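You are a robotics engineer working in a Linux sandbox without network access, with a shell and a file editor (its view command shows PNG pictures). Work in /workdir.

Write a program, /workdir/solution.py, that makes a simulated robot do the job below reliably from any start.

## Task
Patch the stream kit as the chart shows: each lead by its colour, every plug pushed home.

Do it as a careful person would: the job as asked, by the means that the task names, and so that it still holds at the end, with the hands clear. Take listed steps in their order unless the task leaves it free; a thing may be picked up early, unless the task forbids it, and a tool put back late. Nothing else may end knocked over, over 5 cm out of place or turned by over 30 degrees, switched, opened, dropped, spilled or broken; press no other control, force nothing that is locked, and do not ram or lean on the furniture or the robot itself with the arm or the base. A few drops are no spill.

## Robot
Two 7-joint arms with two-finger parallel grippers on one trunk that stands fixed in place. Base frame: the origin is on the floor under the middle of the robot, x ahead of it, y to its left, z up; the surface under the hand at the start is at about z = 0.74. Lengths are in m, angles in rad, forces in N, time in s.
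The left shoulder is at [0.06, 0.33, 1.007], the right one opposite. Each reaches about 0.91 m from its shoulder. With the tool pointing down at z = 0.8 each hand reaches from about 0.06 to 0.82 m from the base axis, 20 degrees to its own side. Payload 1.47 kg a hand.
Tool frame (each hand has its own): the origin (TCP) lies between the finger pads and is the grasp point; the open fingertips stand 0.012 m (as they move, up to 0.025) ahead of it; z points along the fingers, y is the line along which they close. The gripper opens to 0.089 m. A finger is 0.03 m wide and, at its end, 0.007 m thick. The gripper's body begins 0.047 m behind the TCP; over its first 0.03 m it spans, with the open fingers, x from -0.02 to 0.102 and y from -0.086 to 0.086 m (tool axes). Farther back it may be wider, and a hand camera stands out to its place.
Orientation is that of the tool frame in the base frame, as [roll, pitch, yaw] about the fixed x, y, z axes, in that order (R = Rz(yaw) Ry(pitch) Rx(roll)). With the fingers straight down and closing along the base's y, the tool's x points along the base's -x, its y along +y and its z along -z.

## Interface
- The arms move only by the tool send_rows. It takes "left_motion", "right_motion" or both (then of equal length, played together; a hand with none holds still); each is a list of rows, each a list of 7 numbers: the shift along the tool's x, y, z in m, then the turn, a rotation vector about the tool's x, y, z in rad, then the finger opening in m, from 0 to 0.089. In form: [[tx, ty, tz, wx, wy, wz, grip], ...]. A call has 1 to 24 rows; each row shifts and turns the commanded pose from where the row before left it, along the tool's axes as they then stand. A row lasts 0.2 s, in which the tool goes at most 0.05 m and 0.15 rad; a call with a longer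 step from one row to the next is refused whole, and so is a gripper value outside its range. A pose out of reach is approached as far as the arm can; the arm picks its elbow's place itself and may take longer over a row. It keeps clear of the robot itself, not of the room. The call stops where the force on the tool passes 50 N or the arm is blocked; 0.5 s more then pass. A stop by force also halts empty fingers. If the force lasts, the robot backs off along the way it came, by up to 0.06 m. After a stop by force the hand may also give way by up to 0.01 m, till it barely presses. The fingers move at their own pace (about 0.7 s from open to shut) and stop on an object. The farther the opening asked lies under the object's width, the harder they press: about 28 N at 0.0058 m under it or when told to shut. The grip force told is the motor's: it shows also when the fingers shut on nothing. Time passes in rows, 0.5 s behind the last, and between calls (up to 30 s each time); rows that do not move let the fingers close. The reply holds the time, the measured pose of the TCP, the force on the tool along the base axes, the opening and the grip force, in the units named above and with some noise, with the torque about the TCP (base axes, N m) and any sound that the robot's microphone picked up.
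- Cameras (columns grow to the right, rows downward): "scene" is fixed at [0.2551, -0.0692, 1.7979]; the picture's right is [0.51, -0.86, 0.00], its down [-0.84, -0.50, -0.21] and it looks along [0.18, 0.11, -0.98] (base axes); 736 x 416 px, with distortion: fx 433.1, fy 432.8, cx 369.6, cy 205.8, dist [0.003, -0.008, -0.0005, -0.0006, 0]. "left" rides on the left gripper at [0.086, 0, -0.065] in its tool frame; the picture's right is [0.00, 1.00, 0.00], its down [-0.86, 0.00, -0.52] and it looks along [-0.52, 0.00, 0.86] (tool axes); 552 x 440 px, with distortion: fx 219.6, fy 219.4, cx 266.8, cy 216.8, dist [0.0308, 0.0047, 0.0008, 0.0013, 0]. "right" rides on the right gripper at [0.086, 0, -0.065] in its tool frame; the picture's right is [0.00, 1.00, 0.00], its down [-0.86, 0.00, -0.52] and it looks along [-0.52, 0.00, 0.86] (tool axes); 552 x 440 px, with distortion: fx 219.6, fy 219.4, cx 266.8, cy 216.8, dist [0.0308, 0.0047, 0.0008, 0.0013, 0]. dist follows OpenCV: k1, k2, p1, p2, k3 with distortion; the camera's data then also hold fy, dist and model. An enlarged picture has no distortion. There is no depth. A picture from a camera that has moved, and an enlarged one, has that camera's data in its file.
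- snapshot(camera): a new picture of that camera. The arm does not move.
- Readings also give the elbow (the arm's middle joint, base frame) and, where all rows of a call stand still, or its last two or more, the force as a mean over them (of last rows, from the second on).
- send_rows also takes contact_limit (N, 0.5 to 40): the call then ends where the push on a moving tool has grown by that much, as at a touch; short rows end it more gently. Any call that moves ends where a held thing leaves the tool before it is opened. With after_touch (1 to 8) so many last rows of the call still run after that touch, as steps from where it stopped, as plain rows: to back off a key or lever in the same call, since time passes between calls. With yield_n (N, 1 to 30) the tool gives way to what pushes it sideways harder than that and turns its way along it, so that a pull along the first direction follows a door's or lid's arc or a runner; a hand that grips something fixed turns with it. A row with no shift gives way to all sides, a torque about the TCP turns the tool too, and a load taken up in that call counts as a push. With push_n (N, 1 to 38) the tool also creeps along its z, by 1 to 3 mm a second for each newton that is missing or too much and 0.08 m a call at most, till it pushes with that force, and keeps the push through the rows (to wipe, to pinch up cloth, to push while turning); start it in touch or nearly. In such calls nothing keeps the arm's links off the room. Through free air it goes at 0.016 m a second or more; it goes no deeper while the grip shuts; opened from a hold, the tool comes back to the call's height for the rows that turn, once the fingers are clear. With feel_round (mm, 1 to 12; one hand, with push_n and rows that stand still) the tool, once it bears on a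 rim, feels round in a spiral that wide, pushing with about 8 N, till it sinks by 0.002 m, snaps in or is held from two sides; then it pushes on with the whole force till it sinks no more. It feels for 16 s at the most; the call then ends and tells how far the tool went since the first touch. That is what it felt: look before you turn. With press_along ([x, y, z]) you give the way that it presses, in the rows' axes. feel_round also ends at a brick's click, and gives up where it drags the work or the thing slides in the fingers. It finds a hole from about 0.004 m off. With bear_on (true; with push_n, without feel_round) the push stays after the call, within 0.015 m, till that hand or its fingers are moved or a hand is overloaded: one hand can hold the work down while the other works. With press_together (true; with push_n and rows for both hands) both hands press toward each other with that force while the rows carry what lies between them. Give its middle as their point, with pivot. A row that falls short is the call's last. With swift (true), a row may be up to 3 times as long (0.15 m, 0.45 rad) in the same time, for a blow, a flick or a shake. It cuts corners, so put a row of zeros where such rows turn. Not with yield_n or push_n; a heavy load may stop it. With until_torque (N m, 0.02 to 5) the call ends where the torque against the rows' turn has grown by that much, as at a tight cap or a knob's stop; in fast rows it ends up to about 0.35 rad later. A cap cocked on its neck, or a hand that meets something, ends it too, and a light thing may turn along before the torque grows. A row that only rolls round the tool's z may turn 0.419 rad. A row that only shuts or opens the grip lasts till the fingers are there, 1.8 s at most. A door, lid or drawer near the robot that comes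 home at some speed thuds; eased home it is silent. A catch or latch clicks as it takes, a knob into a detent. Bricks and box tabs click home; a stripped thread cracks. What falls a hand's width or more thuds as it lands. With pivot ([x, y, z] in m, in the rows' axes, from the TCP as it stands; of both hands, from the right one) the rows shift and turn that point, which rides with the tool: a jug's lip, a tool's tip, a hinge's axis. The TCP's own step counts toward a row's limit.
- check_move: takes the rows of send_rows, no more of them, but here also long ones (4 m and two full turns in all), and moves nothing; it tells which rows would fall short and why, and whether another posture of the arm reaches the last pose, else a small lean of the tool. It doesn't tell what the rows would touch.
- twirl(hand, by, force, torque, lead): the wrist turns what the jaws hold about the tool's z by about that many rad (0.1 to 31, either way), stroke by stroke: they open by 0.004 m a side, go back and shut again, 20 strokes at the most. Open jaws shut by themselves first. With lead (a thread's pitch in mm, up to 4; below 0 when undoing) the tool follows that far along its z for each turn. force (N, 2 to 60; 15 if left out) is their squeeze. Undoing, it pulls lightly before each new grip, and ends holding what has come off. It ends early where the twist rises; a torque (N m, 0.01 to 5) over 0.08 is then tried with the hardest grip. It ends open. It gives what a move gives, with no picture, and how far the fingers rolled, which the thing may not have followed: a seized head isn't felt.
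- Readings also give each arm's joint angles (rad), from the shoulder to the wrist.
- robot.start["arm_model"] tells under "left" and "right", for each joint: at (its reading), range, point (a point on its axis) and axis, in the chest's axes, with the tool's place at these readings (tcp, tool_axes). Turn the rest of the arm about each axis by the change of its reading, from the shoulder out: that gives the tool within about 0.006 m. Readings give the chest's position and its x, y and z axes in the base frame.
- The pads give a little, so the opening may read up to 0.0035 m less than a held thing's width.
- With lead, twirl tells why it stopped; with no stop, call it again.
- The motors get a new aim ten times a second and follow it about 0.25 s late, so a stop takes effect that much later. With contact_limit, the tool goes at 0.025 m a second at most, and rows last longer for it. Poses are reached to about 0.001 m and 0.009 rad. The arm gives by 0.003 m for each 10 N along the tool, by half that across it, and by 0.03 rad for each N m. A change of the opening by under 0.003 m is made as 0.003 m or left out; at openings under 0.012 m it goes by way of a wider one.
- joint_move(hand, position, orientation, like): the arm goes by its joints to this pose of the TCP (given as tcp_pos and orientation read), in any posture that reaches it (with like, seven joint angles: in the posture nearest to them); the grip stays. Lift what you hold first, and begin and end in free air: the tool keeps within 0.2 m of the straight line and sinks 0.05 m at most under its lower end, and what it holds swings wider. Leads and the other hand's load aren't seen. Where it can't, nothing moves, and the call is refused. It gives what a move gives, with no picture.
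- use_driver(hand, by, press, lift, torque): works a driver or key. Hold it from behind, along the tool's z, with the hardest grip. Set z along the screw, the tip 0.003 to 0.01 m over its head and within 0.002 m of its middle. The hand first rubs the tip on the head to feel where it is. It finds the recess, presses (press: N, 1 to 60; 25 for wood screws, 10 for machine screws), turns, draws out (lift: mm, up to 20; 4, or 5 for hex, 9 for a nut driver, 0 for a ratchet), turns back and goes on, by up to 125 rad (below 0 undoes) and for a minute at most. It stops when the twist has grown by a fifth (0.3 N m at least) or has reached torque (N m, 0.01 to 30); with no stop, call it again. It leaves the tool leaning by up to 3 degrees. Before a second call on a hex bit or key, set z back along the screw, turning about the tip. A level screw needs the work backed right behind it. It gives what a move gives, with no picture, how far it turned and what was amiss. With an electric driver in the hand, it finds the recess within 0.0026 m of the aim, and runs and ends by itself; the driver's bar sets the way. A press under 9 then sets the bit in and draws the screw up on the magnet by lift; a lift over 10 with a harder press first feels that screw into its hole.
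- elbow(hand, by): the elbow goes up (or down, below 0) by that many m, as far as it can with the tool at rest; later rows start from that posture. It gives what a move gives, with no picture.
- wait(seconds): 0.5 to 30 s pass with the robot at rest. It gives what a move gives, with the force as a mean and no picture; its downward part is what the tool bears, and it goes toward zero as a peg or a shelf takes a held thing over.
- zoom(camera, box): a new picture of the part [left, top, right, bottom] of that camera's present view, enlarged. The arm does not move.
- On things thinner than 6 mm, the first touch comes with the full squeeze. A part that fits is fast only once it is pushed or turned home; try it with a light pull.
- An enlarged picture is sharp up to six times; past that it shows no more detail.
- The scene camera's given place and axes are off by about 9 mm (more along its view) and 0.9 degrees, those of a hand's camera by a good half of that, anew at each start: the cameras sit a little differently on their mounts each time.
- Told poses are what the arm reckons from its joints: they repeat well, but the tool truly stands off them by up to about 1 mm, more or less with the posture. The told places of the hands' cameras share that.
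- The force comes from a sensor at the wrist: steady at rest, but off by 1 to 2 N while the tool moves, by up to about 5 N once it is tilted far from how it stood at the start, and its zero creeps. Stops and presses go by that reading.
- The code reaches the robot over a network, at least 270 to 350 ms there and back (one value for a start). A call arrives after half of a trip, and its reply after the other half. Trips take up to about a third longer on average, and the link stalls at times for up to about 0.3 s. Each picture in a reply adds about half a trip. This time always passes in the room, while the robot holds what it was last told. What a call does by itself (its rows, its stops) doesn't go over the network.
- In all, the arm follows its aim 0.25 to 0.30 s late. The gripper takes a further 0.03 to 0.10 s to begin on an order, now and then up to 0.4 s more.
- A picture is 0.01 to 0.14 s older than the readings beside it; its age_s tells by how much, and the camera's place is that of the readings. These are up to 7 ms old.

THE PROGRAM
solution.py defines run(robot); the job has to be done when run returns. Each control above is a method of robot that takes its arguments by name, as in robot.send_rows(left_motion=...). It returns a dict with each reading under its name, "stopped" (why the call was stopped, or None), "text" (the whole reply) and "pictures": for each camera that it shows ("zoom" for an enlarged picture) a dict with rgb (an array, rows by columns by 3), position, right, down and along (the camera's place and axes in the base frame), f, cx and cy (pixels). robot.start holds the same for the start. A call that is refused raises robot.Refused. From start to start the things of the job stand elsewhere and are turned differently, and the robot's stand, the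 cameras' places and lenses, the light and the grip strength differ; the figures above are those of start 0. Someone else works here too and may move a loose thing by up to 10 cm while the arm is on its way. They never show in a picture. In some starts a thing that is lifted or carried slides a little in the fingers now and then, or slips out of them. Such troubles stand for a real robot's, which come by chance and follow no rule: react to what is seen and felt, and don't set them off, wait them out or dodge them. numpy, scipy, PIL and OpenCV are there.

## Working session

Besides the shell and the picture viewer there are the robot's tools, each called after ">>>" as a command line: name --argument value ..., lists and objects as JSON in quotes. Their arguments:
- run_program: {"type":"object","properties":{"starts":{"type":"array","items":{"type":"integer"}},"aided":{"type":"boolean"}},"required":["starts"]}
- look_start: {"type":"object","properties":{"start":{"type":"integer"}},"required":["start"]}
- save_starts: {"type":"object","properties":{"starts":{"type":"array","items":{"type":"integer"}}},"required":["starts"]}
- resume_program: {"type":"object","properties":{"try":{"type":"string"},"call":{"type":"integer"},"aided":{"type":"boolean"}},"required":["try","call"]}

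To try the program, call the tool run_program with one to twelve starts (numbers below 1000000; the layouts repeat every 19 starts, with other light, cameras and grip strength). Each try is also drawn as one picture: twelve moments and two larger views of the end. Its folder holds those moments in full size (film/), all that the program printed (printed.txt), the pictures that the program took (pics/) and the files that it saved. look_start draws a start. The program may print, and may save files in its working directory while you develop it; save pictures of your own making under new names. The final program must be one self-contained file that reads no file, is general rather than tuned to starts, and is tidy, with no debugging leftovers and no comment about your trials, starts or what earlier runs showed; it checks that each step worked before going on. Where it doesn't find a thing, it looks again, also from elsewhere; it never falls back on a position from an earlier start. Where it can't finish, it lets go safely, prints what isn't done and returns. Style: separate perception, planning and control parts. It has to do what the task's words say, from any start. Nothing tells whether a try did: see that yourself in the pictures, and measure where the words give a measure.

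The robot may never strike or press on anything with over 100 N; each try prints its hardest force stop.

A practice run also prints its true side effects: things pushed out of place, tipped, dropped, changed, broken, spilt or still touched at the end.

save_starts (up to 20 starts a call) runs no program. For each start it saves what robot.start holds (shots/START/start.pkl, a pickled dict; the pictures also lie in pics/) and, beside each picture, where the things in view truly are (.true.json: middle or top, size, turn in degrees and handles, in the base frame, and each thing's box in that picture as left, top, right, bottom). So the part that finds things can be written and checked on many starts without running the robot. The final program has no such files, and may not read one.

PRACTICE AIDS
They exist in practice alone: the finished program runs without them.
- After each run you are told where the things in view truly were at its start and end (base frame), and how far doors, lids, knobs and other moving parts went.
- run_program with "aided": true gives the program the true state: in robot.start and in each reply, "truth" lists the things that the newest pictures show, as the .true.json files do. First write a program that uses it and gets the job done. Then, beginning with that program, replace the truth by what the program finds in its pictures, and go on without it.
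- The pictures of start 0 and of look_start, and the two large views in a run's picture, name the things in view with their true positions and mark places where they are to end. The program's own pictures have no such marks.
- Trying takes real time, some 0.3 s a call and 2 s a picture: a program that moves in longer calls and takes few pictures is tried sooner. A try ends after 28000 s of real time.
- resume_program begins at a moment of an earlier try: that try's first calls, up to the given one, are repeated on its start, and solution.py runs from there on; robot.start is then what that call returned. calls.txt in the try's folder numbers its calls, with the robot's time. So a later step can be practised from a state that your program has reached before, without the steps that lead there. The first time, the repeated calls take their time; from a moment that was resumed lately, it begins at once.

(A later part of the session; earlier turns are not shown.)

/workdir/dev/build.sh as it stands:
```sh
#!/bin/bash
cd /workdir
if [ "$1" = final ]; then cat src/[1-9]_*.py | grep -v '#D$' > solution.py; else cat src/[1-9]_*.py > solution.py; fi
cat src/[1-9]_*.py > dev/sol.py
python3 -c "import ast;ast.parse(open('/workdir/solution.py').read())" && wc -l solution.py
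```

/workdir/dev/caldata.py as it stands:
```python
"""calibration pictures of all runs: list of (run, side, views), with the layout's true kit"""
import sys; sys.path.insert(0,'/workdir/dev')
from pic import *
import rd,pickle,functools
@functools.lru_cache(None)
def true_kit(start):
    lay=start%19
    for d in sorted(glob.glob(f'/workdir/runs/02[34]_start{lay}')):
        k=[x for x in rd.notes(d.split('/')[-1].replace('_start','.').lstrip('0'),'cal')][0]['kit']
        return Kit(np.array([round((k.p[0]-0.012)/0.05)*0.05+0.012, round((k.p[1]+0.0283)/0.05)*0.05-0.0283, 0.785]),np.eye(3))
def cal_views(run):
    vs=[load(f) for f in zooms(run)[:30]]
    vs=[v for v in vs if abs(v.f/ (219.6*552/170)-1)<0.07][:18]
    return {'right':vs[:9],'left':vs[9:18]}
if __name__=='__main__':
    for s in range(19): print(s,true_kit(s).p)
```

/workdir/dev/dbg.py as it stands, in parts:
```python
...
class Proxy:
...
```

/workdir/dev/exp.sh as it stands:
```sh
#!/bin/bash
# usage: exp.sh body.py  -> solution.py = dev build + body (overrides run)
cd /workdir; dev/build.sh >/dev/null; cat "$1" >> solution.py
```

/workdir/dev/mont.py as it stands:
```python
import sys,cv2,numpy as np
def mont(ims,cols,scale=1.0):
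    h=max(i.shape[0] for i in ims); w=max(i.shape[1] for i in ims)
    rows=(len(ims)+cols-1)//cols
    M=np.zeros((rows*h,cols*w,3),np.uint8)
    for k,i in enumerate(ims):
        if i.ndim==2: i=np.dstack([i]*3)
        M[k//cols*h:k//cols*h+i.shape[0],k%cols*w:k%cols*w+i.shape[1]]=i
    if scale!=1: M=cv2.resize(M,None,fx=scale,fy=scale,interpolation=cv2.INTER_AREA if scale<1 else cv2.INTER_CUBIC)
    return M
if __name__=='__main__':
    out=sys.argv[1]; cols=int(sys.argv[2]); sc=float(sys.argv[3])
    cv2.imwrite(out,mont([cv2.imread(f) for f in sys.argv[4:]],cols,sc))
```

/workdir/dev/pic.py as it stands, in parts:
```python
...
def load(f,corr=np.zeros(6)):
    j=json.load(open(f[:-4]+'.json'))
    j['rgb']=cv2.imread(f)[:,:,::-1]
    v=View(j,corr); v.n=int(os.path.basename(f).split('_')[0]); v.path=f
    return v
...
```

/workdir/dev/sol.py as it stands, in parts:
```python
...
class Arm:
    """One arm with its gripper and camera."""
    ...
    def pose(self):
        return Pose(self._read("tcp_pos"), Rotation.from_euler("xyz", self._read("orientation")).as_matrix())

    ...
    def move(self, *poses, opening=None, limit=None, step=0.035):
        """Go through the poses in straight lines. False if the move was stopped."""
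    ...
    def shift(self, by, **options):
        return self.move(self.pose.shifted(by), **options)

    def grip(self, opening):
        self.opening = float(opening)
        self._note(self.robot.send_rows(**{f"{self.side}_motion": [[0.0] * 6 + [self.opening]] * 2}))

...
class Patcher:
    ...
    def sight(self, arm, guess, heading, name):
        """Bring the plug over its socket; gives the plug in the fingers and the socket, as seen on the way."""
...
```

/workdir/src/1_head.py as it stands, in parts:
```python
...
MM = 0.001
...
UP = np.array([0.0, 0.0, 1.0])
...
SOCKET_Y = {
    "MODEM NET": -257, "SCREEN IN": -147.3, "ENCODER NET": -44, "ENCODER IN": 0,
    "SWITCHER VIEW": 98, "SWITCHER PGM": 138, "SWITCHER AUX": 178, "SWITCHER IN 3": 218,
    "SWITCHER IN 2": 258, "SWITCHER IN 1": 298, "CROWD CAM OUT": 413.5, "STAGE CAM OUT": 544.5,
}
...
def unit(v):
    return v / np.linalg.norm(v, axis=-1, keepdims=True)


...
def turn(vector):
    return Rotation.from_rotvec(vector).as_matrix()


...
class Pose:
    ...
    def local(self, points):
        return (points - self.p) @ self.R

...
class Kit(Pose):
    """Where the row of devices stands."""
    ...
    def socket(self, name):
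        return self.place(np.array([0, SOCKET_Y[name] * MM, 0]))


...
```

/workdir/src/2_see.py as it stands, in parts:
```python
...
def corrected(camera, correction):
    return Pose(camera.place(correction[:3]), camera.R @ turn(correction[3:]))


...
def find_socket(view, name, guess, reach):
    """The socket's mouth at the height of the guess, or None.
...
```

```bash
cd /workdir; cat > /tmp/t.py <<'E'
import sys; sys.path.insert(0,'/workdir/dev')
from socktest import *
T={**pickle.load(open('/workdir/dev/caltruth0.pkl','rb')),**pickle.load(open('/workdir/dev/caltruth1.pkl','rb'))}
import os
if not os.path.exists('/tmp/sight.pkl'):
    S={}
    for (run,side),(p,R,corr) in T.items():
        kit=Kit(p,R); s=[]
        for k,v in enumerate(cal_views(run)[side]):
            v.camera=corrected(v.told,corr)
            for name in SOCKET_Y:
                q=find_socket(v,name,kit.socket(name),3*MM)
                if q is not None: s.append((k,v.told.p,v.told.R,name,unit(v.camera.local(q))))
        S[run,side]=s
    pickle.dump(S,open('/tmp/sight.pkl','wb'))
S=pickle.load(open('/tmp/sight.pkl','rb'))
def adj(s,kit,w):
    def unpack(x): return Kit(kit.p+x[:3],kit.R@turn(x[3]*UP)),x[4:]
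    def misses(x):
        t,c=unpack(x)
        off=[np.cross(corrected(Pose(p,R),c).local(t.socket(n)),ray) for k,p,R,n,ray in s]
        return np.concatenate([*off,w*x,[3*(t.table-0.74)]])/MM
    return unpack(least_squares(misses,np.zeros(10),loss='soft_l1',f_scale=0.3,x_scale=MM).x)
def ground(kit,c,p,R,ray):
    cam=corrected(Pose(p,R),c); d=cam.R@ray; return cam.p+d*(kit.p[2]-cam.p[2])/d[2]
for w in (0.01,0.03,np.array([.02,.02,.02,.05,.05,.05,.03,.04,.04,.04])):
    pred=[];fin=[]
    for (run,side),s in S.items():
        tk=true_kit(int(run.split('start')[1])); c=np.zeros(6); kit0=tk
        if side=='right':
            k,p,R,n,ray=s[0]; kit0=Kit(tk.p+ground(tk,c,p,R,ray)-tk.socket(n),np.eye(3))
        kit=kit0; row=[]
        for i in range(9):
            now=[x for x in s if x[0]==i]
            row.append(max([np.abs(ground(kit,c,p,R,ray)-kit.socket(n)).max() for k,p,R,n,ray in now]+[0])/MM)
            past=[x for x in s if x[0]<=i]
            if i==0: past=past[:1]
            kit,c=adj(past,kit0,w)
        pred.append(row); fin.append(np.r_[(kit.p-tk.p)/MM,kit.yaw*1000,(c-T[run,side][2])/MM])
    print(w); print(np.max(pred,0).round(1)); print(np.std(fin,0).round(2),np.abs(fin).max(0).round(1))
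E
python3 /tmp/t.py
```

```text
0.01
[14.8  5.   1.7 17.5  1.9  2.3  0.8  0.8  0.8]
[0.69 0.76 0.17 1.76 0.06 0.07 0.08 0.3  0.32 0.19] [1.8 2.  0.8 8.1 0.2 0.2 0.4 0.9 1.2 0.7]
0.03
[14.8  5.   1.8  4.3  1.6  2.1  0.8  0.8  0.8]
[0.69 0.76 0.18 1.72 0.1  0.12 0.1  0.53 0.44 0.27] [1.7 2.  0.9 7.9 0.3 0.3 0.4 1.3 1.4 0.7]
[0.02 0.02 0.02 0.05 0.05 0.05 0.03 0.04 0.04 0.04]
[14.8  5.   1.9  4.6  1.7  2.   0.8  0.8  0.7]
[0.68 0.76 0.18 1.67 0.14 0.17 0.11 0.75 0.59 0.37] [1.7 2.  0.9 7.7 0.3 0.4 0.4 2.  1.6 0.9]
```

```bash
cd /workdir; cat > /tmp/x1.py <<'E'

def arm_from(robot, side):
    readings = dict(robot.start)
    arm = Arm.__new__(Arm)
    arm.robot, arm.side, arm.readings = robot, side, readings
    arm.opening = readings[side+'_width']; arm.snapped=False
    return arm

def run(robot):
    robot = Proxy(robot)
    arm = arm_from(robot, 'right')
    def shot(tag):
        r = robot.snapshot(camera='right'); say(tag, arm.pose.p, arm.force)
    top = arm.pose
    arm.grip(0.089); shot('open')
    for a in (0.5,0.9,-0.5,-0.9):
        arm.move(Pose(top.p-0.05*UP, top.R @ turn([a,0,0])), limit=5); shot('roll')
    arm.move(top, limit=5); shot('up')
E
dev/exp.sh /tmp/x1.py
```

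```text
(no output)
```

>>> resume_program --try "025_start32" --call 134 --aided true

```text
start 32: the program ran to its end; ended at 312 s after 12 calls; force stops 0; side effects: none; picture: runs/028_start32/film.png
truly, at the start (base frame, m): red lead middle [0.553, 0.044, 0.743]; red plug middle [0.511, 0.169, 0.747], turned 35.0 degrees; red plug middle [0.554, 0.184, 0.747], turned 33.0 degrees; blue lead middle [0.502, 0.288, 0.743]; blue plug middle [0.414, 0.394, 0.747], turned 53.0 degrees; blue plug middle [0.453, 0.417, 0.747], turned 40.0 degrees; yellow lead middle [0.476, -0.113, 0.744]; yellow plug middle [0.407, 0.007, 0.747], turned -160.0 degrees; yellow plug middle [0.45, 0.022, 0.747], turned -160.0 degrees; green lead middle [0.515, -0.235, 0.745]; green plug middle [0.524, -0.143, 0.747], turned -159.0 degrees; green plug middle [0.536, -0.117, 0.747], turned -157.0 degrees; purple lead middle [0.442, -0.409, 0.743]; purple plug middle [0.402, -0.286, 0.747], turned -71.0 degrees; purple plug middle [0.447, -0.28, 0.747], turned -91.0 degrees; patch chart middle [0.839, -0.127, 0.873], turned -77.0 degrees
truly, at the end (base frame, m): red lead middle [0.553, 0.044, 0.743]; red plug middle [0.511, 0.169, 0.747], turned 35.0 degrees; red plug middle [0.554, 0.184, 0.747], turned 33.0 degrees; blue lead middle [0.502, 0.288, 0.743]; blue plug middle [0.414, 0.394, 0.747], turned 53.0 degrees; blue plug middle [0.453, 0.417, 0.747], turned 40.0 degrees; yellow lead middle [0.424, -0.212, 0.749]; yellow plug middle [0.41, -0.077, 0.748], turned 178.0 degrees; yellow plug middle [0.451, -0.076, 0.748], turned 176.0 degrees; green lead middle [0.456, -0.328, 0.752]; green plug middle [0.394, -0.275, 0.747], turned -93.0 degrees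; green plug middle [0.369, -0.262, 0.749], turned 34.0 degrees; purple lead middle [0.529, -0.485, 0.783]; purple plug middle [0.407, -0.367, 0.747], turned 37.0 degrees; purple plug middle [0.612, -0.435, 0.799], turned -90.0 degrees; patch chart middle [0.839, -0.127, 0.873], turned -77.0 degrees
```

```bash
cd /workdir; d=$(ls -d runs/* | tail -1); python3 dev/mont.py v/a.png 3 0.7 $(ls $d/pics/*right.png | tail -6); cat > /tmp/x2.py <<'E'

def arm_from(robot, side):
    readings = dict(robot.start)
    arm = Arm.__new__(Arm)
    arm.robot, arm.side, arm.readings = robot, side, readings
    arm.opening = readings[side+'_width']; arm.snapped=False
    return arm

def run(robot):
    robot = Proxy(robot)
    arm = arm_from(robot, 'right')
    def shot(tag):
        r = robot.snapshot(camera='right'); say(tag, arm.pose.p, arm.force)
    shot('down')
    arm.grip(0.055); shot('open')
    arm.shift(0.05*UP, limit=5); shot('up')
    arm.shift(0.13*UP, limit=5); shot('up')
E
dev/exp.sh /tmp/x2.py
```

```text
(no output)
```

>>> resume_program --try "025_start32" --call 132 --aided true

```text
start 32: the program ran to its end; ended at 297 s after 7 calls; force stops 0; side effects: none; picture: runs/029_start32/film.png
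truly, at the start (base frame, m): red lead middle [0.553, 0.044, 0.743]; red plug middle [0.511, 0.169, 0.747], turned 35.0 degrees; red plug middle [0.554, 0.184, 0.747], turned 33.0 degrees; blue lead middle [0.502, 0.288, 0.743]; blue plug middle [0.414, 0.394, 0.747], turned 53.0 degrees; blue plug middle [0.453, 0.417, 0.747], turned 40.0 degrees; yellow lead middle [0.476, -0.113, 0.744]; yellow plug middle [0.407, 0.007, 0.747], turned -160.0 degrees; yellow plug middle [0.45, 0.022, 0.747], turned -160.0 degrees; green lead middle [0.515, -0.235, 0.745]; green plug middle [0.524, -0.143, 0.747], turned -159.0 degrees; green plug middle [0.536, -0.117, 0.747], turned -157.0 degrees; purple lead middle [0.442, -0.409, 0.743]; purple plug middle [0.402, -0.286, 0.747], turned -71.0 degrees; purple plug middle [0.447, -0.28, 0.747], turned -91.0 degrees; patch chart middle [0.839, -0.127, 0.873], turned -77.0 degrees
truly, at the end (base frame, m): red lead middle [0.553, 0.044, 0.743]; red plug middle [0.511, 0.169, 0.747], turned 35.0 degrees; red plug middle [0.554, 0.184, 0.747], turned 33.0 degrees; blue lead middle [0.502, 0.288, 0.743]; blue plug middle [0.414, 0.394, 0.747], turned 53.0 degrees; blue plug middle [0.453, 0.417, 0.747], turned 40.0 degrees; yellow lead middle [0.442, -0.141, 0.745]; yellow plug middle [0.409, -0.008, 0.748], turned -176.0 degrees; yellow plug middle [0.455, -0.002, 0.748], turned -179.0 degrees; green lead middle [0.431, -0.29, 0.764]; green plug middle [0.479, -0.177, 0.748], turned -55.0 degrees; green plug middle [0.433, -0.242, 0.748], turned 98.0 degrees; purple lead middle [0.529, -0.485, 0.783]; purple plug middle [0.407, -0.367, 0.747], turned 37.0 degrees; purple plug middle [0.612, -0.435, 0.799], turned -90.0 degrees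; patch chart middle [0.839, -0.127, 0.873], turned -77.0 degrees
```

```bash
cd /workdir; cp dev/final_025.py solution.py; d=$(ls -d runs/* | tail -1); python3 dev/mont.py v/b.png 4 0.7 $(ls $d/pics/*right.png | tail -4); cut -c1-200 $d/dbg.txt
```

```text
[  1    0.0] down [ 0.4475 -0.3274  0.7671] [-0.8  0.8  2.5]
[  2  286.3]          . send_ r [0.4472, -0.3279, 0.7658] F [-0.3, -0.5, 0.0] w 0.0553 q [-0.06, 0.15, 0.06, 2.55, -0.02, 0.44, 1.43] 
[  3  286.3] open [ 0.4472 -0.3279  0.7658] [-0.3 -0.5  0. ]
[  4  289.8]          . send_ r [0.4472, -0.3276, 0.8164] F [-0.4, -0.6, -0.4] w 0.0553 q [-0.06, -0.0, 0.07, 2.54, 0.0, 0.61, 1.41] 
[  5  289.8] up [ 0.4472 -0.3276  0.8164] [-0.4 -0.6 -0.4]
[  6  296.6]          . send_ r [0.4482, -0.3274, 0.9465] F [-0.8, -0.4, -0.3] w 0.0553 q [-0.06, -0.25, 0.06, 2.36, 0.02, 1.03, 1.4] 
[  7  296.6] up [ 0.4482 -0.3274  0.9465] [-0.8 -0.4 -0.3]
```

View /workdir/v/a.png

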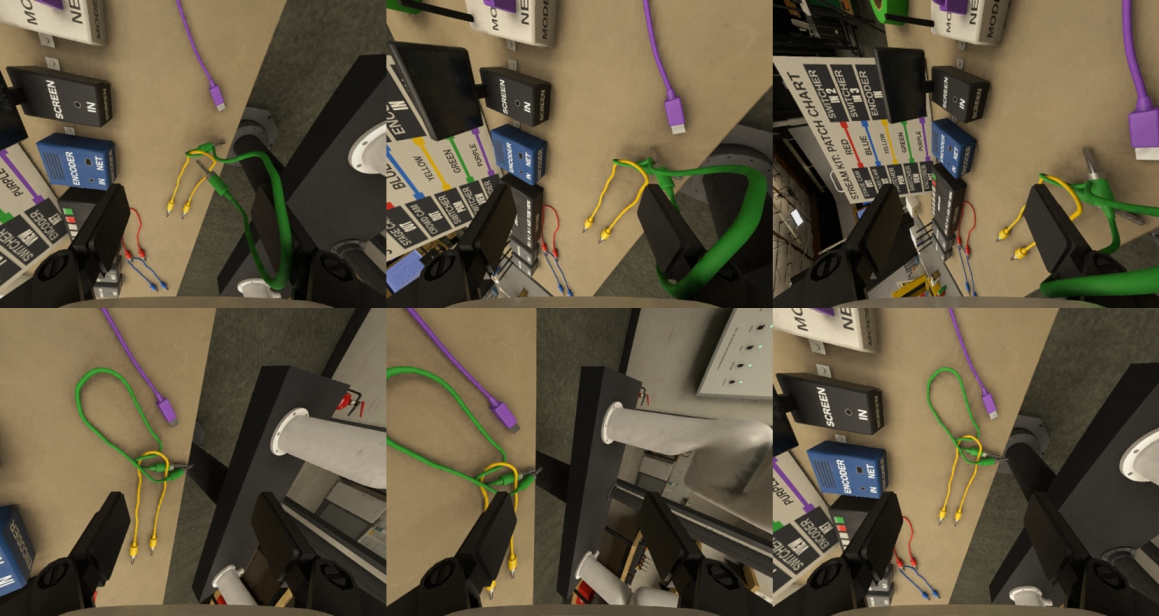

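View /workdir/v/b.png

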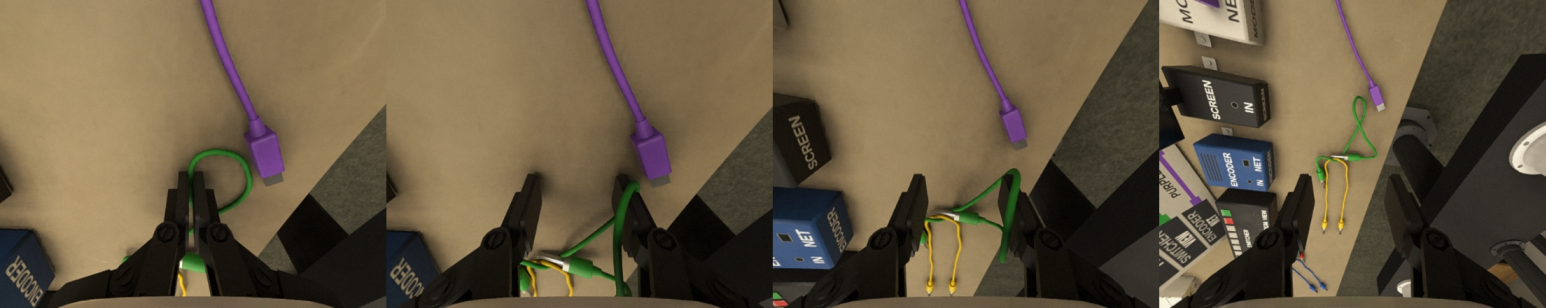

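```bash
cd /workdir; ls; wc -l src/*; cat src/1_head.py
```

```text
dev
pics
runs
shots
solution.py
src
src_v1
src_v2
src_v3
src_v4
start0
v
  223 src/1_head.py
  384 src/2_see.py
  103 src/3_hold.py
  498 src/4_plan.py
  663 src/5_ctrl.py
 1871 total
"""Patch the stream kit: each lead goes into the two sockets that the chart names for its colour.

The hand cameras find the kit and are calibrated on its sockets. The sockets are then served from
right to left, so that the hand never leans over a finished plug and no finished cord spans a free
socket. A plug is taken from behind with the hand slanting down, turned upright, measured in the
fingers, felt into its socket and pushed home.
"""
from dataclasses import dataclass, replace
from functools import cached_property
from itertools import islice, product

import cv2
import numpy as np
from scipy.optimize import least_squares
from scipy.spatial.transform import Rotation
import sys; sys.path.insert(0, '/workdir/dev'); from dbg import Proxy, note, say  #D

# ======================================================================================
# The job, and the shapes of the kit, the plugs and the hand
# ======================================================================================

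MM = 0.001
DEG = np.pi / 180
UP = np.array([0.0, 0.0, 1.0])

PATCH_CHART = {
    "red": ("STAGE CAM OUT", "SWITCHER IN 2"),
    "blue": ("CROWD CAM OUT", "SWITCHER IN 3"),
    "yellow": ("SWITCHER PGM", "ENCODER IN"),
    "green": ("SWITCHER VIEW", "SCREEN IN"),
    "purple": ("ENCODER NET", "MODEM NET"),
}

# Kit frame, in mm: origin in the mouth of ENCODER IN, x to the back, y along the row, z up.
SOCKET_Y = {
    "MODEM NET": -257, "SCREEN IN": -147.3, "ENCODER NET": -44, "ENCODER IN": 0,
    "SWITCHER VIEW": 98, "SWITCHER PGM": 138, "SWITCHER AUX": 178, "SWITCHER IN 3": 218,
    "SWITCHER IN 2": 258, "SWITCHER IN 1": 298, "CROWD CAM OUT": 413.5, "STAGE CAM OUT": 544.5,
}
ON_WHITE_CASE = {"MODEM NET"}
TABLE_HEIGHT = 0.74
DEVICE_HEIGHT = 45 * MM
ENCODER = (-30, 80, -69, 25, -45, 0)
KIT_SOLIDS = [  # x from, to, y from, to, z from, to
    (-30, 80, -290, -224, -45, 0), (-30, 80, -181, -114, -45, 0), ENCODER,
    (-30, 80, 70, 326, -45, 0), (-30, 80, 370, 457, -45, 0), (-30, 80, 501, 588, -45, 0),
    (64, 77, -206, -90, 0, 92),
    *[(65, 73, y - 4, y + 4, 0, 70) for y in (-277, -237, 383, 444, 514, 575)],
]
CHART_FOOT, CHART_LEAN, CHART_TOP = 85 * MM, 0.3, 225 * MM

# Hue range (degrees) and least saturation of each lead.
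COLOURS = {"red": (-14, 20, 0.52), "yellow": (36, 66, 0.64), "green": (84, 150, 0.38),
           "blue": (192, 238, 0.36), "purple": (250, 312, 0.24)}

GRIP_RADIUS = 7.5 * MM
GRIP_LENGTH = 30 * MM
BOOT_LENGTH = 10 * MM
PINCH = 7 * MM  # where along a plug the pads hold it
CORD_RADIUS = 2.3 * MM
CORD_LENGTH = 0.42
NOSE = (8.0, 11.7)  # the sides of a keyed plug's nose, in mm


@dataclass(frozen=True)
class Shape:
    """A kind of plug. Lengths are counted from the rear shoulder of its grip."""
    keyed: bool
    coloured: float
    length: float
    end_width: float


JACK = Shape(keyed=False, coloured=24 * MM, length=60 * MM, end_width=6.35 * MM)
NET = Shape(keyed=True, coloured=30 * MM, length=43 * MM, end_width=np.mean(NOSE) * MM)

FINGER_HEEL = np.array([-15, 0, 24.5]) * MM  # the fingertip's corner away from the camera


def shape_for(socket):
    return NET if socket.endswith("NET") else JACK


def shape_of(colour):
    return shape_for(PATCH_CHART[colour][0])


def hand_boxes(opening):
    """The hand as boxes in the tool frame, mirrored in y. The first two are the finger."""
    g = opening / MM / 2
    return np.array([
        (-15, 15, g, g + 7, -14, 24.5), (-9, 9, g, g + 12, -30, 18.5),
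        (-12, 12, g, g + 24, -46, -22), (-8, 8, 0, 54 + 0.8 * g, -62, -38),
        (-31, 31, 0, 54, -90, -46), (-38, 38, 0, 54, -150, -90), (-55, 0, 0, 20, -127, -80),
        (73, 100, 0, 17, -100, -66), (90, 116, 0, 17, -105, -80), (0, 80, 0, 12, -140, -90),
        (-48, 48, 0, 48, -290, -150)]) * MM


# ======================================================================================
# Geometry
# ======================================================================================

def unit(v):
    return v / np.linalg.norm(v, axis=-1, keepdims=True)


def level(azimuth):
    """The level unit vector with this azimuth."""
    return np.array([np.cos(azimuth), np.sin(azimuth), 0.0])


def azimuth_of(v):
    return np.arctan2(v[1], v[0])


def turn(vector):
    return Rotation.from_rotvec(vector).as_matrix()


def turn_between(a, b):
    """The rotation vector from axes a to axes b, in the axes a."""
    return Rotation.from_matrix(a.T @ b).as_rotvec()


def tool_axes(heading, lean):
    """Fingers down and the camera toward the azimuth heading, then leant to the camera's side."""
    x = np.cos(lean) * level(heading) - np.sin(lean) * UP
    z = -np.sin(lean) * level(heading) - np.cos(lean) * UP
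    return np.column_stack([x, np.cross(z, x), z])


def box_corners(boxes):
    return np.array([corner for b in boxes for corner in product(b[0:2], b[2:4], b[4:6])])


def box_distance(points, boxes):
    """Signed distance of each point from the nearest of the boxes."""
    out = np.maximum(boxes[:, 0::2] - points[:, None], points[:, None] - boxes[:, 1::2])
    return (np.linalg.norm(np.maximum(out, 0), axis=2) + np.minimum(out.max(2), 0)).min(1)


@dataclass(frozen=True)
class Pose:
    p: np.ndarray
    R: np.ndarray

    def place(self, local):
        return self.p + local @ self.R.T

    def local(self, points):
        return (points - self.p) @ self.R

    def shifted(self, by):
        return Pose(self.p + by, self.R)

    def toward(self, other, share):
        return Pose(self.p + share * (other.p - self.p), self.R @ turn(share * turn_between(self.R, other.R)))

    def way_to(self, other, step, angle):
        """Evenly spaced poses up to and including the other."""
        n = 1 + int(max(np.linalg.norm(other.p - self.p) / step,
                        np.linalg.norm(turn_between(self.R, other.R)) / angle))
        return [self.toward(other, (i + 1) / n) for i in range(n)]


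class Kit(Pose):
    """Where the row of devices stands."""

    @property
    def table(self):
        return self.p[2] - DEVICE_HEIGHT

    @property
    def yaw(self):
        return azimuth_of(self.R[:, 0])

    def socket(self, name):
        return self.place(np.array([0, SOCKET_Y[name] * MM, 0]))


@dataclass(frozen=True, eq=False)
class Plug:
    """A plug by the middle of its rear shoulder and the direction in which it points."""
    colour: str
    rear: np.ndarray
    axis: np.ndarray
    score: float = 1.0

    @property
    def shape(self):
        return shape_of(self.colour)

    @property
    def middle(self):
        return self.at(self.shape.coloured / 2)

    @property
    def tip(self):
        return self.at(self.shape.length)

    def at(self, s):
        return self.rear + np.multiply.outer(s, self.axis)

    def distance(self, points, start, end):
        """How far the points are from this stretch of the plug's axis."""
        return np.linalg.norm(points - self.at(np.clip((points - self.rear) @ self.axis, start, end)), axis=-1)

    def pivoted(self, rotation, s):
        """The plug turned by this rotation vector about the point s along it."""
        axis = turn(rotation) @ self.axis
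        return replace(self, rear=self.at(s) - s * axis, axis=axis)

    def centred(self):
        """A plug that is given in the tool frame, set midway between the fingers."""
        axis = unit(self.axis * [1, 0, 1])
        return Plug(self.colour, self.at(PINCH) * [1, 0, 1] - PINCH * axis, axis)

    def seen_from(self, pose):
        return replace(self, rear=pose.local(self.rear), axis=self.axis @ pose.R)
    def carried_by(self, pose):  #D
        return replace(self, rear=pose.place(self.rear), axis=pose.R @ self.axis)  #D
```

```bash
cd /workdir; cat src/2_see.py
```

```text
# ======================================================================================
# Perception
# ======================================================================================

def camera_pose(picture):
    return Pose(np.array(picture["position"]), np.column_stack([picture[k] for k in ("right", "down", "along")]))


def corrected(camera, correction):
    return Pose(camera.place(correction[:3]), camera.R @ turn(correction[3:]))


def pick_up(image, uv, outside=0.0):
    """The image's values at these pixel places, for any shape of array."""
    flat = uv.reshape(-1, 2).astype(np.float32)
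    grid = np.resize(flat, (len(flat) // 1000 + 1, 1000, 2))
    values = cv2.remap(image, grid, None, cv2.INTER_LINEAR, borderValue=(outside,) * 3)
    return values.reshape(-1, *image.shape[2:])[:len(flat)].reshape(uv.shape[:-1] + image.shape[2:])


class View:
    """A picture without distortion, with the place of its camera."""

    def __init__(self, picture, correction):
        self.rgb = np.ascontiguousarray(picture["rgb"])
        self.told = camera_pose(picture)
        self.camera = corrected(self.told, correction)
        self.f = picture["f"]
        self.centre = np.array([picture["cx"], picture["cy"]])
        self._insides = {}

    def project(self, points):
        """Pixel places of the points, and the size of a pixel at each."""
        local = self.camera.local(points)
        pixel = np.maximum(local[..., 2], 0.01) / self.f
        return self.centre + local[..., :2] / pixel[..., None], pixel

    def shows(self, points, border=0):
        uv = self.project(points)[0]
        return np.all((uv > border) & (uv < np.array(self.rgb.shape[1::-1]) - 1 - border), axis=-1)

    def onto(self, uv, z):
        """Where the rays through these pixels reach the height z."""
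        rays = np.concatenate([(uv - self.centre) / self.f, np.ones_like(uv[..., :1])], -1) @ self.camera.R.T
        return self.camera.p + rays * ((z - self.camera.p[2]) / np.minimum(rays[..., 2], -0.01))[..., None]

    @cached_property
    def hsv(self):
        return cv2.split(cv2.cvtColor(cv2.GaussianBlur(self.rgb.astype(np.float32), (0, 0), 0.7), cv2.COLOR_RGB2HSV))

    def mask(self, colour):
        hue, saturation, value = self.hsv
        low, high, least = COLOURS[colour]
        tinted = (hue - low) % 360 < high - low
        plain = (tinted & (saturation > least) & (saturation * value > 18)).astype(np.uint8)
        window = np.ones((int(self.f / 60) * 2 + 1,) * 2, np.uint8)
        gleam = tinted & (value > 0.95 * cv2.dilate(value * plain, window))
        return plain | (cv2.morphologyEx(plain, cv2.MORPH_CLOSE, window) & gleam)

    def inside(self, colour, kit):
        """For each pixel, how many pixels deep it lies in a lead of this colour (below 0 outside).

        Other cords that lie across it are seen through. The encoder is as blue as the blue lead,
        and is blanked out where the kit is given.
        """
        key = colour, colour == "blue" and kit is not None
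        if key not in self._insides:
            mask = self.mask(colour)
            others = cv2.dilate(sum(self.mask(other) for other in COLOURS if other != colour), np.ones((5, 5)))
            window = cv2.getStructuringElement(cv2.MORPH_ELLIPSE, (int(self.f / 55) * 2 + 1,) * 2)
            mask = mask | (cv2.morphologyEx(mask, cv2.MORPH_CLOSE, window) & (others > 0))
            if key[1]:
                case = kit.place(box_corners([(np.array(ENCODER) + [-3, 3] * 3) * MM]))
                if self.camera.local(case)[:, 2].min() > 0.02:
                    cv2.fillConvexPoly(mask, cv2.convexHull(self.project(case)[0].astype(np.int32)), 0)
            within, without = (np.minimum(cv2.distanceTransform(m, cv2.DIST_L2, 5), 200) for m in (mask, 1 - mask))
            self._insides[key] = within - without + 0.5 - mask
        return self._insides[key]

    def depth_in(self, colour, kit, points):
        """How deep, in metres, each point appears to lie in a lead of this colour."""
        uv, pixel = self.project(points)
        return pick_up(self.inside(colour, kit), uv, outside=-10) * pixel


# ---- The kit ----

HEIGHT_WEIGHT = 3  # how much the table's given height counts, beside one sighting of a socket


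def rim_outline(shape):
    """Points on the rim of a socket, and the outward normals there."""
    if not shape.keyed:
        normals = np.array([level(a)[:2] for a in np.arange(0, 360, 15) * DEG])
        return 4.15 * MM * normals, normals
    sides = [((s, t), (s, 0)) for s in (-1, 1) for t in np.linspace(-0.8, 0.8, 7)]
    sides += [((t, s), (0, s)) for s in (-1, 1) for t in np.linspace(-0.8, 0.8, 5)]
    points, normals = np.array(sides).transpose(1, 0, 2)
    return points * [5.1 * MM, 6.9 * MM], normals


def find_socket(view, name, guess, reach):
    """The socket's mouth at the height of the guess, or None.

    Its rim is brighter than a dark case, or else than the hole, and all is plain within and around it.
    """
    if not view.shows(guess, border=12):
        return None
    cell = 0.15 * MM
    n, pad = int(reach / cell), int(12 * MM / cell)
    offsets = np.arange(-n - pad, n + pad + 1) * cell
    ground = guess + np.stack(np.meshgrid(offsets, offsets, [0.0], indexing="ij"), -1)[:, :, 0]
    grey = np.log(view.rgb.mean(2, dtype=np.float32) + 20)
    patch = cv2.remap(grey, view.project(ground)[0].astype(np.float32), None, cv2.INTER_CUBIC,
                      borderMode=cv2.BORDER_REPLICATE)
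    patch = cv2.GaussianBlur(patch, (0, 0), 1.0)

    def moved(by):
        return cv2.getRectSubPix(patch, (2 * n + 1,) * 2, tuple(map(float, n + pad + by[::-1] / cell)))

    points, normals = rim_outline(shape_for(name))
    match = 0
    for point, normal in zip(points, normals):
        core, inner, on, outer, near, far = (moved(point + out * MM * normal) for out in (-2, -0.8, 0, 0.8, 1.6, 3.5))
        if name in ON_WHITE_CASE:
            outer = inner
        rim = np.tanh((on - outer) / 0.06) + np.tanh((on - inner) / 0.1) / 2 + (on - (outer + inner) / 2) / 2
        match += (rim - np.tanh(np.abs(far - near) / 0.2) - np.tanh(np.abs(core - inner) / 0.6)) / len(points)
    i, j = np.unravel_index(match.argmax(), match.shape)
    say('      socket', name, round(float(match[i, j]), 2), (np.array([i, j]) - n) * cell / MM)  #D
    if match[i, j] < 0.6 or min(i, j) < 2 or max(i, j) > 2 * n - 2:
        return None
    peak = [i + summit(*match[i - 1:i + 2, j]), j + summit(*match[i, j - 1:j + 2]), n]
    return guess + (np.array(peak) - n) * cell


def summit(before, top, after):
    """Where, between its neighbours, the parabola through three values peaks."""
    return 0.5 * (before - after) / np.minimum(before - 2 * top + after, -1e-9)


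def encoder_guesses(view, top):
    """Rough places of ENCODER IN, from blue patches of about the encoder's size, the likeliest first."""
    cell = 2 * MM
    offsets = np.arange(-0.4, 0.4, cell)
    ground = np.stack(np.meshgrid(view.camera.p[0] + offsets, view.camera.p[1] + offsets, [top],
                                  indexing="ij"), -1)[:, :, 0]
    blue = pick_up(view.mask("blue"), view.project(ground)[0])
    blue = cv2.morphologyEx(blue, cv2.MORPH_OPEN, np.ones((4, 4), np.uint8))
    blue = cv2.morphologyEx(blue, cv2.MORPH_CLOSE, np.ones((15, 15), np.uint8))
    blue = cv2.morphologyEx(blue, cv2.MORPH_OPEN, np.ones((21, 21), np.uint8))
    count, labels = cv2.connectedComponents(blue)
    patches = sorted((ground[labels == i] for i in range(1, count)), key=len, reverse=True)
    middle = np.array(ENCODER).reshape(3, 2).mean(1) * [MM, MM, 0]
    return [patch.mean(0) - middle for patch in patches if len(patch) * cell ** 2 < 0.025]


def adjust(sightings, kit):
    """The kit's place and the camera's correction that best explain the (view, socket, spot) sightings."""
    rays = [unit(view.camera.local(spot)) for view, _, spot in sightings]

    def unpack(x):
        return Kit(kit.p + x[:3], kit.R @ turn(x[3] * UP)), x[4:]

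    def misses(x):
        trial, correction = unpack(x)
        off = [np.cross(corrected(view.told, correction).local(trial.socket(name)), ray)
               for (view, name, _), ray in zip(sightings, rays)]
        return np.concatenate([*off, 0.01 * x, [HEIGHT_WEIGHT * (trial.table - TABLE_HEIGHT)]]) / MM

    return unpack(least_squares(misses, np.zeros(10), loss="soft_l1", f_scale=0.3, x_scale=MM).x)


def pinpoint(views, name, guess):
    """The socket's mouth where the rays from these views meet, drawn a little toward the guess."""
    weight, total = np.eye(3), guess
    for view in views:
        spot = find_socket(view, name, guess, 4 * MM)
        if spot is not None:
            ray = unit(spot - view.camera.p)
            across = 30 * (np.eye(3) - np.outer(ray, ray))
            weight, total = weight + across, total + across @ spot
    return np.linalg.solve(weight, total)


# ---- Leads ----

def in_work_zone(kit, points):
    """Whether a lead can be there: before or on the devices, not in them and not behind them."""
    local = kit.local(points)
    near = (local[:, 0] > -0.40) & (local[:, 0] < 0.045) & (local[:, 1] > -0.55) & (local[:, 1] < 0.95)
    return near & (box_distance(local, np.array(KIT_SOLIDS) * MM) > 0)


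def from_posts(kit, filled, points):
    """How far the points are from the plugs that stand in these sockets."""
    posts = [Plug("", kit.socket(name), UP).distance(points, 0, 45 * MM) for name in filled]
    return np.min(posts + [np.ones(points.shape[:-1])], 0)


def spine_pixels(view, colour, kit):
    """Pixels along the middle of everything of this colour, with their depth inside it."""
    inside = view.inside(colour, kit)
    rows, columns = np.nonzero((inside > 0.9) & (inside > cv2.dilate(inside, np.ones((3, 3))) - 0.45))
    return np.column_stack([columns, rows]).astype(float), inside[rows, columns]


def thick_spots(view, colour, kit, filled):
    """Rough places of this colour's loose plugs from one view, as though they lay on the table."""
    uv, depth = spine_pixels(view, colour, kit)
    points = view.onto(uv, kit.table + GRIP_RADIUS)
    radii = depth * view.project(points)[1]
    local = kit.local(points)
    keep = (radii > 4.3 * MM) & (radii < 16 * MM) & (local[:, 0] < 0.055) & (local[:, 0] > -0.45)
    keep &= from_posts(kit, filled, view.onto(uv, kit.p[2] + 20 * MM)) > 16 * MM
    return spread(points[keep], radii[keep], 25 * MM)


def spread(points, merits, apart):
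    """The best points that keep this far from each other."""
    kept = []
    for point in points[np.argsort(-merits)]:
        if all(np.linalg.norm(point - other) > apart for other in kept):
            kept.append(point)
    return kept


def trace(views, colour, kit):
    """Points on this colour's lead, with its radius there, where the views agree on the height."""
    heights = np.r_[np.arange(2, 30, 1.5), np.arange(30, 210, 2.0)] * MM
    found = []
    for view in views:
        uv, depth = spine_pixels(view, colour, kit)
        every = max(2, len(uv) // 600)
        uv, depth = uv[::every], depth[::every]
        if not len(uv):
            continue
        points = view.onto(uv[:, None], kit.table + heights)
        radii = depth[:, None] * view.project(points)[1]
        votes = [np.clip(other.depth_in(colour, kit, points) / radii + 0.3, 0, 1.3)
                 for other in views if other is not view]
        needed = np.where((heights < 14 * MM) | (len(views) < 3), 0.95, 1.6)
        merit = np.where(sum(votes) > needed, sum(votes) - 2 * heights, 0)
        rows, best = np.arange(len(uv)), merit.argmax(1)
        found.append(np.column_stack([points[rows, best], radii[rows, best]])[merit[rows, best] > 0])
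    found = np.concatenate(found + [np.zeros((0, 4))])
    found = found[in_work_zone(kit, found[:, :3]) & (found[:, 3] > 1 * MM) & (found[:, 3] < 16 * MM)]
    return found[:, :3], found[:, 3]


def plug_stencil(shape):
    """Places (along, across, toward the camera) with weights: above 0 where the plug shows its colour."""
    end = shape.coloured / MM
    wide = 10.3 if shape.keyed else 9.0
    stations = np.linspace(3, end - 3, 5)
    groups = [
        (0.30, [(s, side, 4.5) for s in stations for side in (-6, 6)]),
        (0.10, [(s, side, 6.5) for s in (2.5, end / 2, end - 1.5) for side in (-3, 3)]),
        (0.12, [(s, 0, 0) for s in (-4, -7, -10, -14)]),
        (-0.22, [(s, side, 0) for s in stations for side in (-wide, wide)]),
        (-0.08, [(-4.5, side, 0) for side in (-7, 7)]),
        (-0.08, [(end + 2, side, 6.5) for side in (-3, 3)]),
        (-0.10, [(end + s, 0, 3) for s in (5, 8, 12)])]
    places = np.array([place for _, group in groups for place in group]) * MM
    return places, np.array([weight / len(group) for weight, group in groups for _ in group])


def plug_match(view, colour, kit, rears, axes):
    """How well a plug at each of these poses explains the view, from -1 to 1."""
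    places, weights = plug_stencil(shape_of(colour))
    across = unit(np.cross(axes, view.camera.p - rears))
    frames = np.stack([axes, across, np.cross(across, axes)], 1)
    return np.tanh(view.depth_in(colour, kit, rears[:, None] + places @ frames) / (1.0 * MM)) @ weights


def climb(merit, start, spreads, rounds=9):
    """The arguments near the start with the highest merit, by ever narrower random sampling."""
    random = np.random.default_rng(0)
    best, cover = np.array(start, float), np.diag(np.square(spreads))
    for _ in range(rounds):
        trials = random.multivariate_normal(best, cover, 240)
        elite = trials[np.argsort(-merit(trials))[:24]]
        cover = 0.3 * cover + 0.7 * (elite - best).T @ (elite - best) / len(elite)
        best = elite.mean(0)
    return best, merit(best[None])[0]


def fit_plug(views, kit, guess, shift, rise, swing):
    """The plug near the guess that suits the views best; it may shift, rise and swing by about so much."""
    half = guess.shape.coloured / 2
    across = unit(np.cross(UP + [1e-3, 0, 0], guess.axis))
    swings = np.array([across, np.cross(guess.axis, across)])

    def poses(x):
        axes = unit(guess.axis + x[:, 3:] @ swings)
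        return guess.middle + x[:, :3] - half * axes, axes

    def merit(x):
        rears, axes = poses(x)
        lowest = rears[:, 2] + np.minimum(axes[:, 2] * GRIP_LENGTH, 0) - GRIP_RADIUS * np.hypot(*axes.T[:2])
        sunk = np.maximum(kit.table - 0.5 * MM - lowest, 0) / (20 * MM)
        return np.mean([plug_match(view, guess.colour, kit, rears, axes) for view in views], 0) - sunk

    best, score = climb(merit, np.zeros(5), [shift, shift, rise, swing, swing * rise / shift])
    rears, axes = poses(best[None])
    return Plug(guess.colour, rears[0], axes[0], score)


def settled(views, kit, plug):
    """The plug lying flat on the table, if that suits the views as well."""
    axis, middle = level(azimuth_of(plug.axis)), plug.middle * [1, 1, 0] + (kit.table + GRIP_RADIUS) * UP
    flat = fit_plug(views, kit, Plug(plug.colour, middle - axis * plug.shape.coloured / 2, axis), 1 * MM, 0, 0.03)
    return flat if flat.score > plug.score - 0.012 else plug


def find_plugs(views, colour, kit, points, radii):
    """The plugs of one colour, grown from the thick places of its traced lead."""
    half = shape_of(colour).coloured / 2
    axes = np.array([np.cos(e) * level(a) + np.sin(e) * UP
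                     for e in np.array([0, -25, 25, -55, 55, -80, 80]) * DEG for a in np.arange(0, 360, 10) * DEG])
    axes, behind = np.tile(axes, (5, 1)), np.repeat(half + np.linspace(-7, 7, 5) * MM, len(axes))
    thick = radii > 4.3 * MM
    fits = []
    for seed in spread(points[thick], np.minimum(radii[thick], 7 * MM) - 0.05 * points[thick, 2], 9 * MM)[:14]:
        if any(plug.score > 0.65 and plug.distance(seed, 0, 2 * half) < 6 * MM for plug in fits):
            continue
        rears = seed - behind[:, None] * axes
        best = np.argmax(sum(plug_match(view, colour, kit, rears, axes) for view in views))
        forward = Plug(colour, rears[best], axes[best])
        backward = Plug(colour, forward.at(2 * half), -forward.axis)
        fits += [fit_plug(views, kit, guess, 3 * MM, 3 * MM, 0.15) for guess in (forward, backward)]
    plugs = []
    for plug in sorted(fits, key=lambda fit: -fit.score):
        if plug.score > 0.4 and all(other.distance(plug.middle, 0, 2 * half) > 11 * MM for other in plugs):
            plugs.append(plug)
    return [settled(views, kit, plug) for plug in plugs[:2]]


class Survey:
    """The loose plugs and the cords that some views of one place show."""

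    def __init__(self, views, kit, filled):
        self.views, self.kit = views, kit
        self.plugs, self.cords = [], {}
        for colour in COLOURS:
            points, radii = trace(views, colour, kit)
            free = from_posts(kit, filled, points) > 14 * MM
            for plug in find_plugs(views, colour, kit, points[free], radii[free]):
                if from_posts(kit, filled, plug.middle) > 14 * MM:
                    self.plugs.append(plug)
                    points = points[plug.distance(points, -8 * MM, GRIP_LENGTH) > 10 * MM]
            self.cords[colour] = points[np.unique(np.round(points / (2 * MM)), axis=0, return_index=True)[1]]

    def cord_behind(self, plug, step):
        """Evenly spaced points along the plug's cord, as far as it can be followed."""
        cord, path, course = self.cords[plug.colour], [plug.at(-BOOT_LENGTH)], -plug.axis
        while len(path) * step < CORD_LENGTH / 2:
            offsets = cord - path[-1]
            distances = np.linalg.norm(offsets, axis=1)
            ahead = (distances > step / 2) & (distances < 4 * step) & (offsets @ course > 0.72 * distances)
            if not ahead.any():
                break
            onward = unit(offsets[ahead & (distances < distances[ahead].min() + step)].mean(0))
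            path.append(path[-1] + step * onward)
            course = unit(course + 1.5 * onward)


def standing_plug(view, socket, colour):
    """The plug that stands in this socket, or None."""
    def poses(x):
        axes = unit(x * [1, 1, 0] - UP)
        return socket - axes * (GRIP_LENGTH + x[:, 2:]), axes

    def merit(x):
        return plug_match(view, colour, None, *poses(x)) - 6 * np.square(x[:, :2]).sum(1)

    upright = np.arange(-2, 28)[:, None] * MM * UP
    best, score = climb(merit, upright[merit(upright).argmax()], [0.03, 0.03, 1.5 * MM])
    rears, axes = poses(best[None])
    say('      standing', colour, round(score, 2), best * [57, 57, 1000])  #D
    return Plug(colour, rears[0], axes[0], score) if score > 0.35 else None
```

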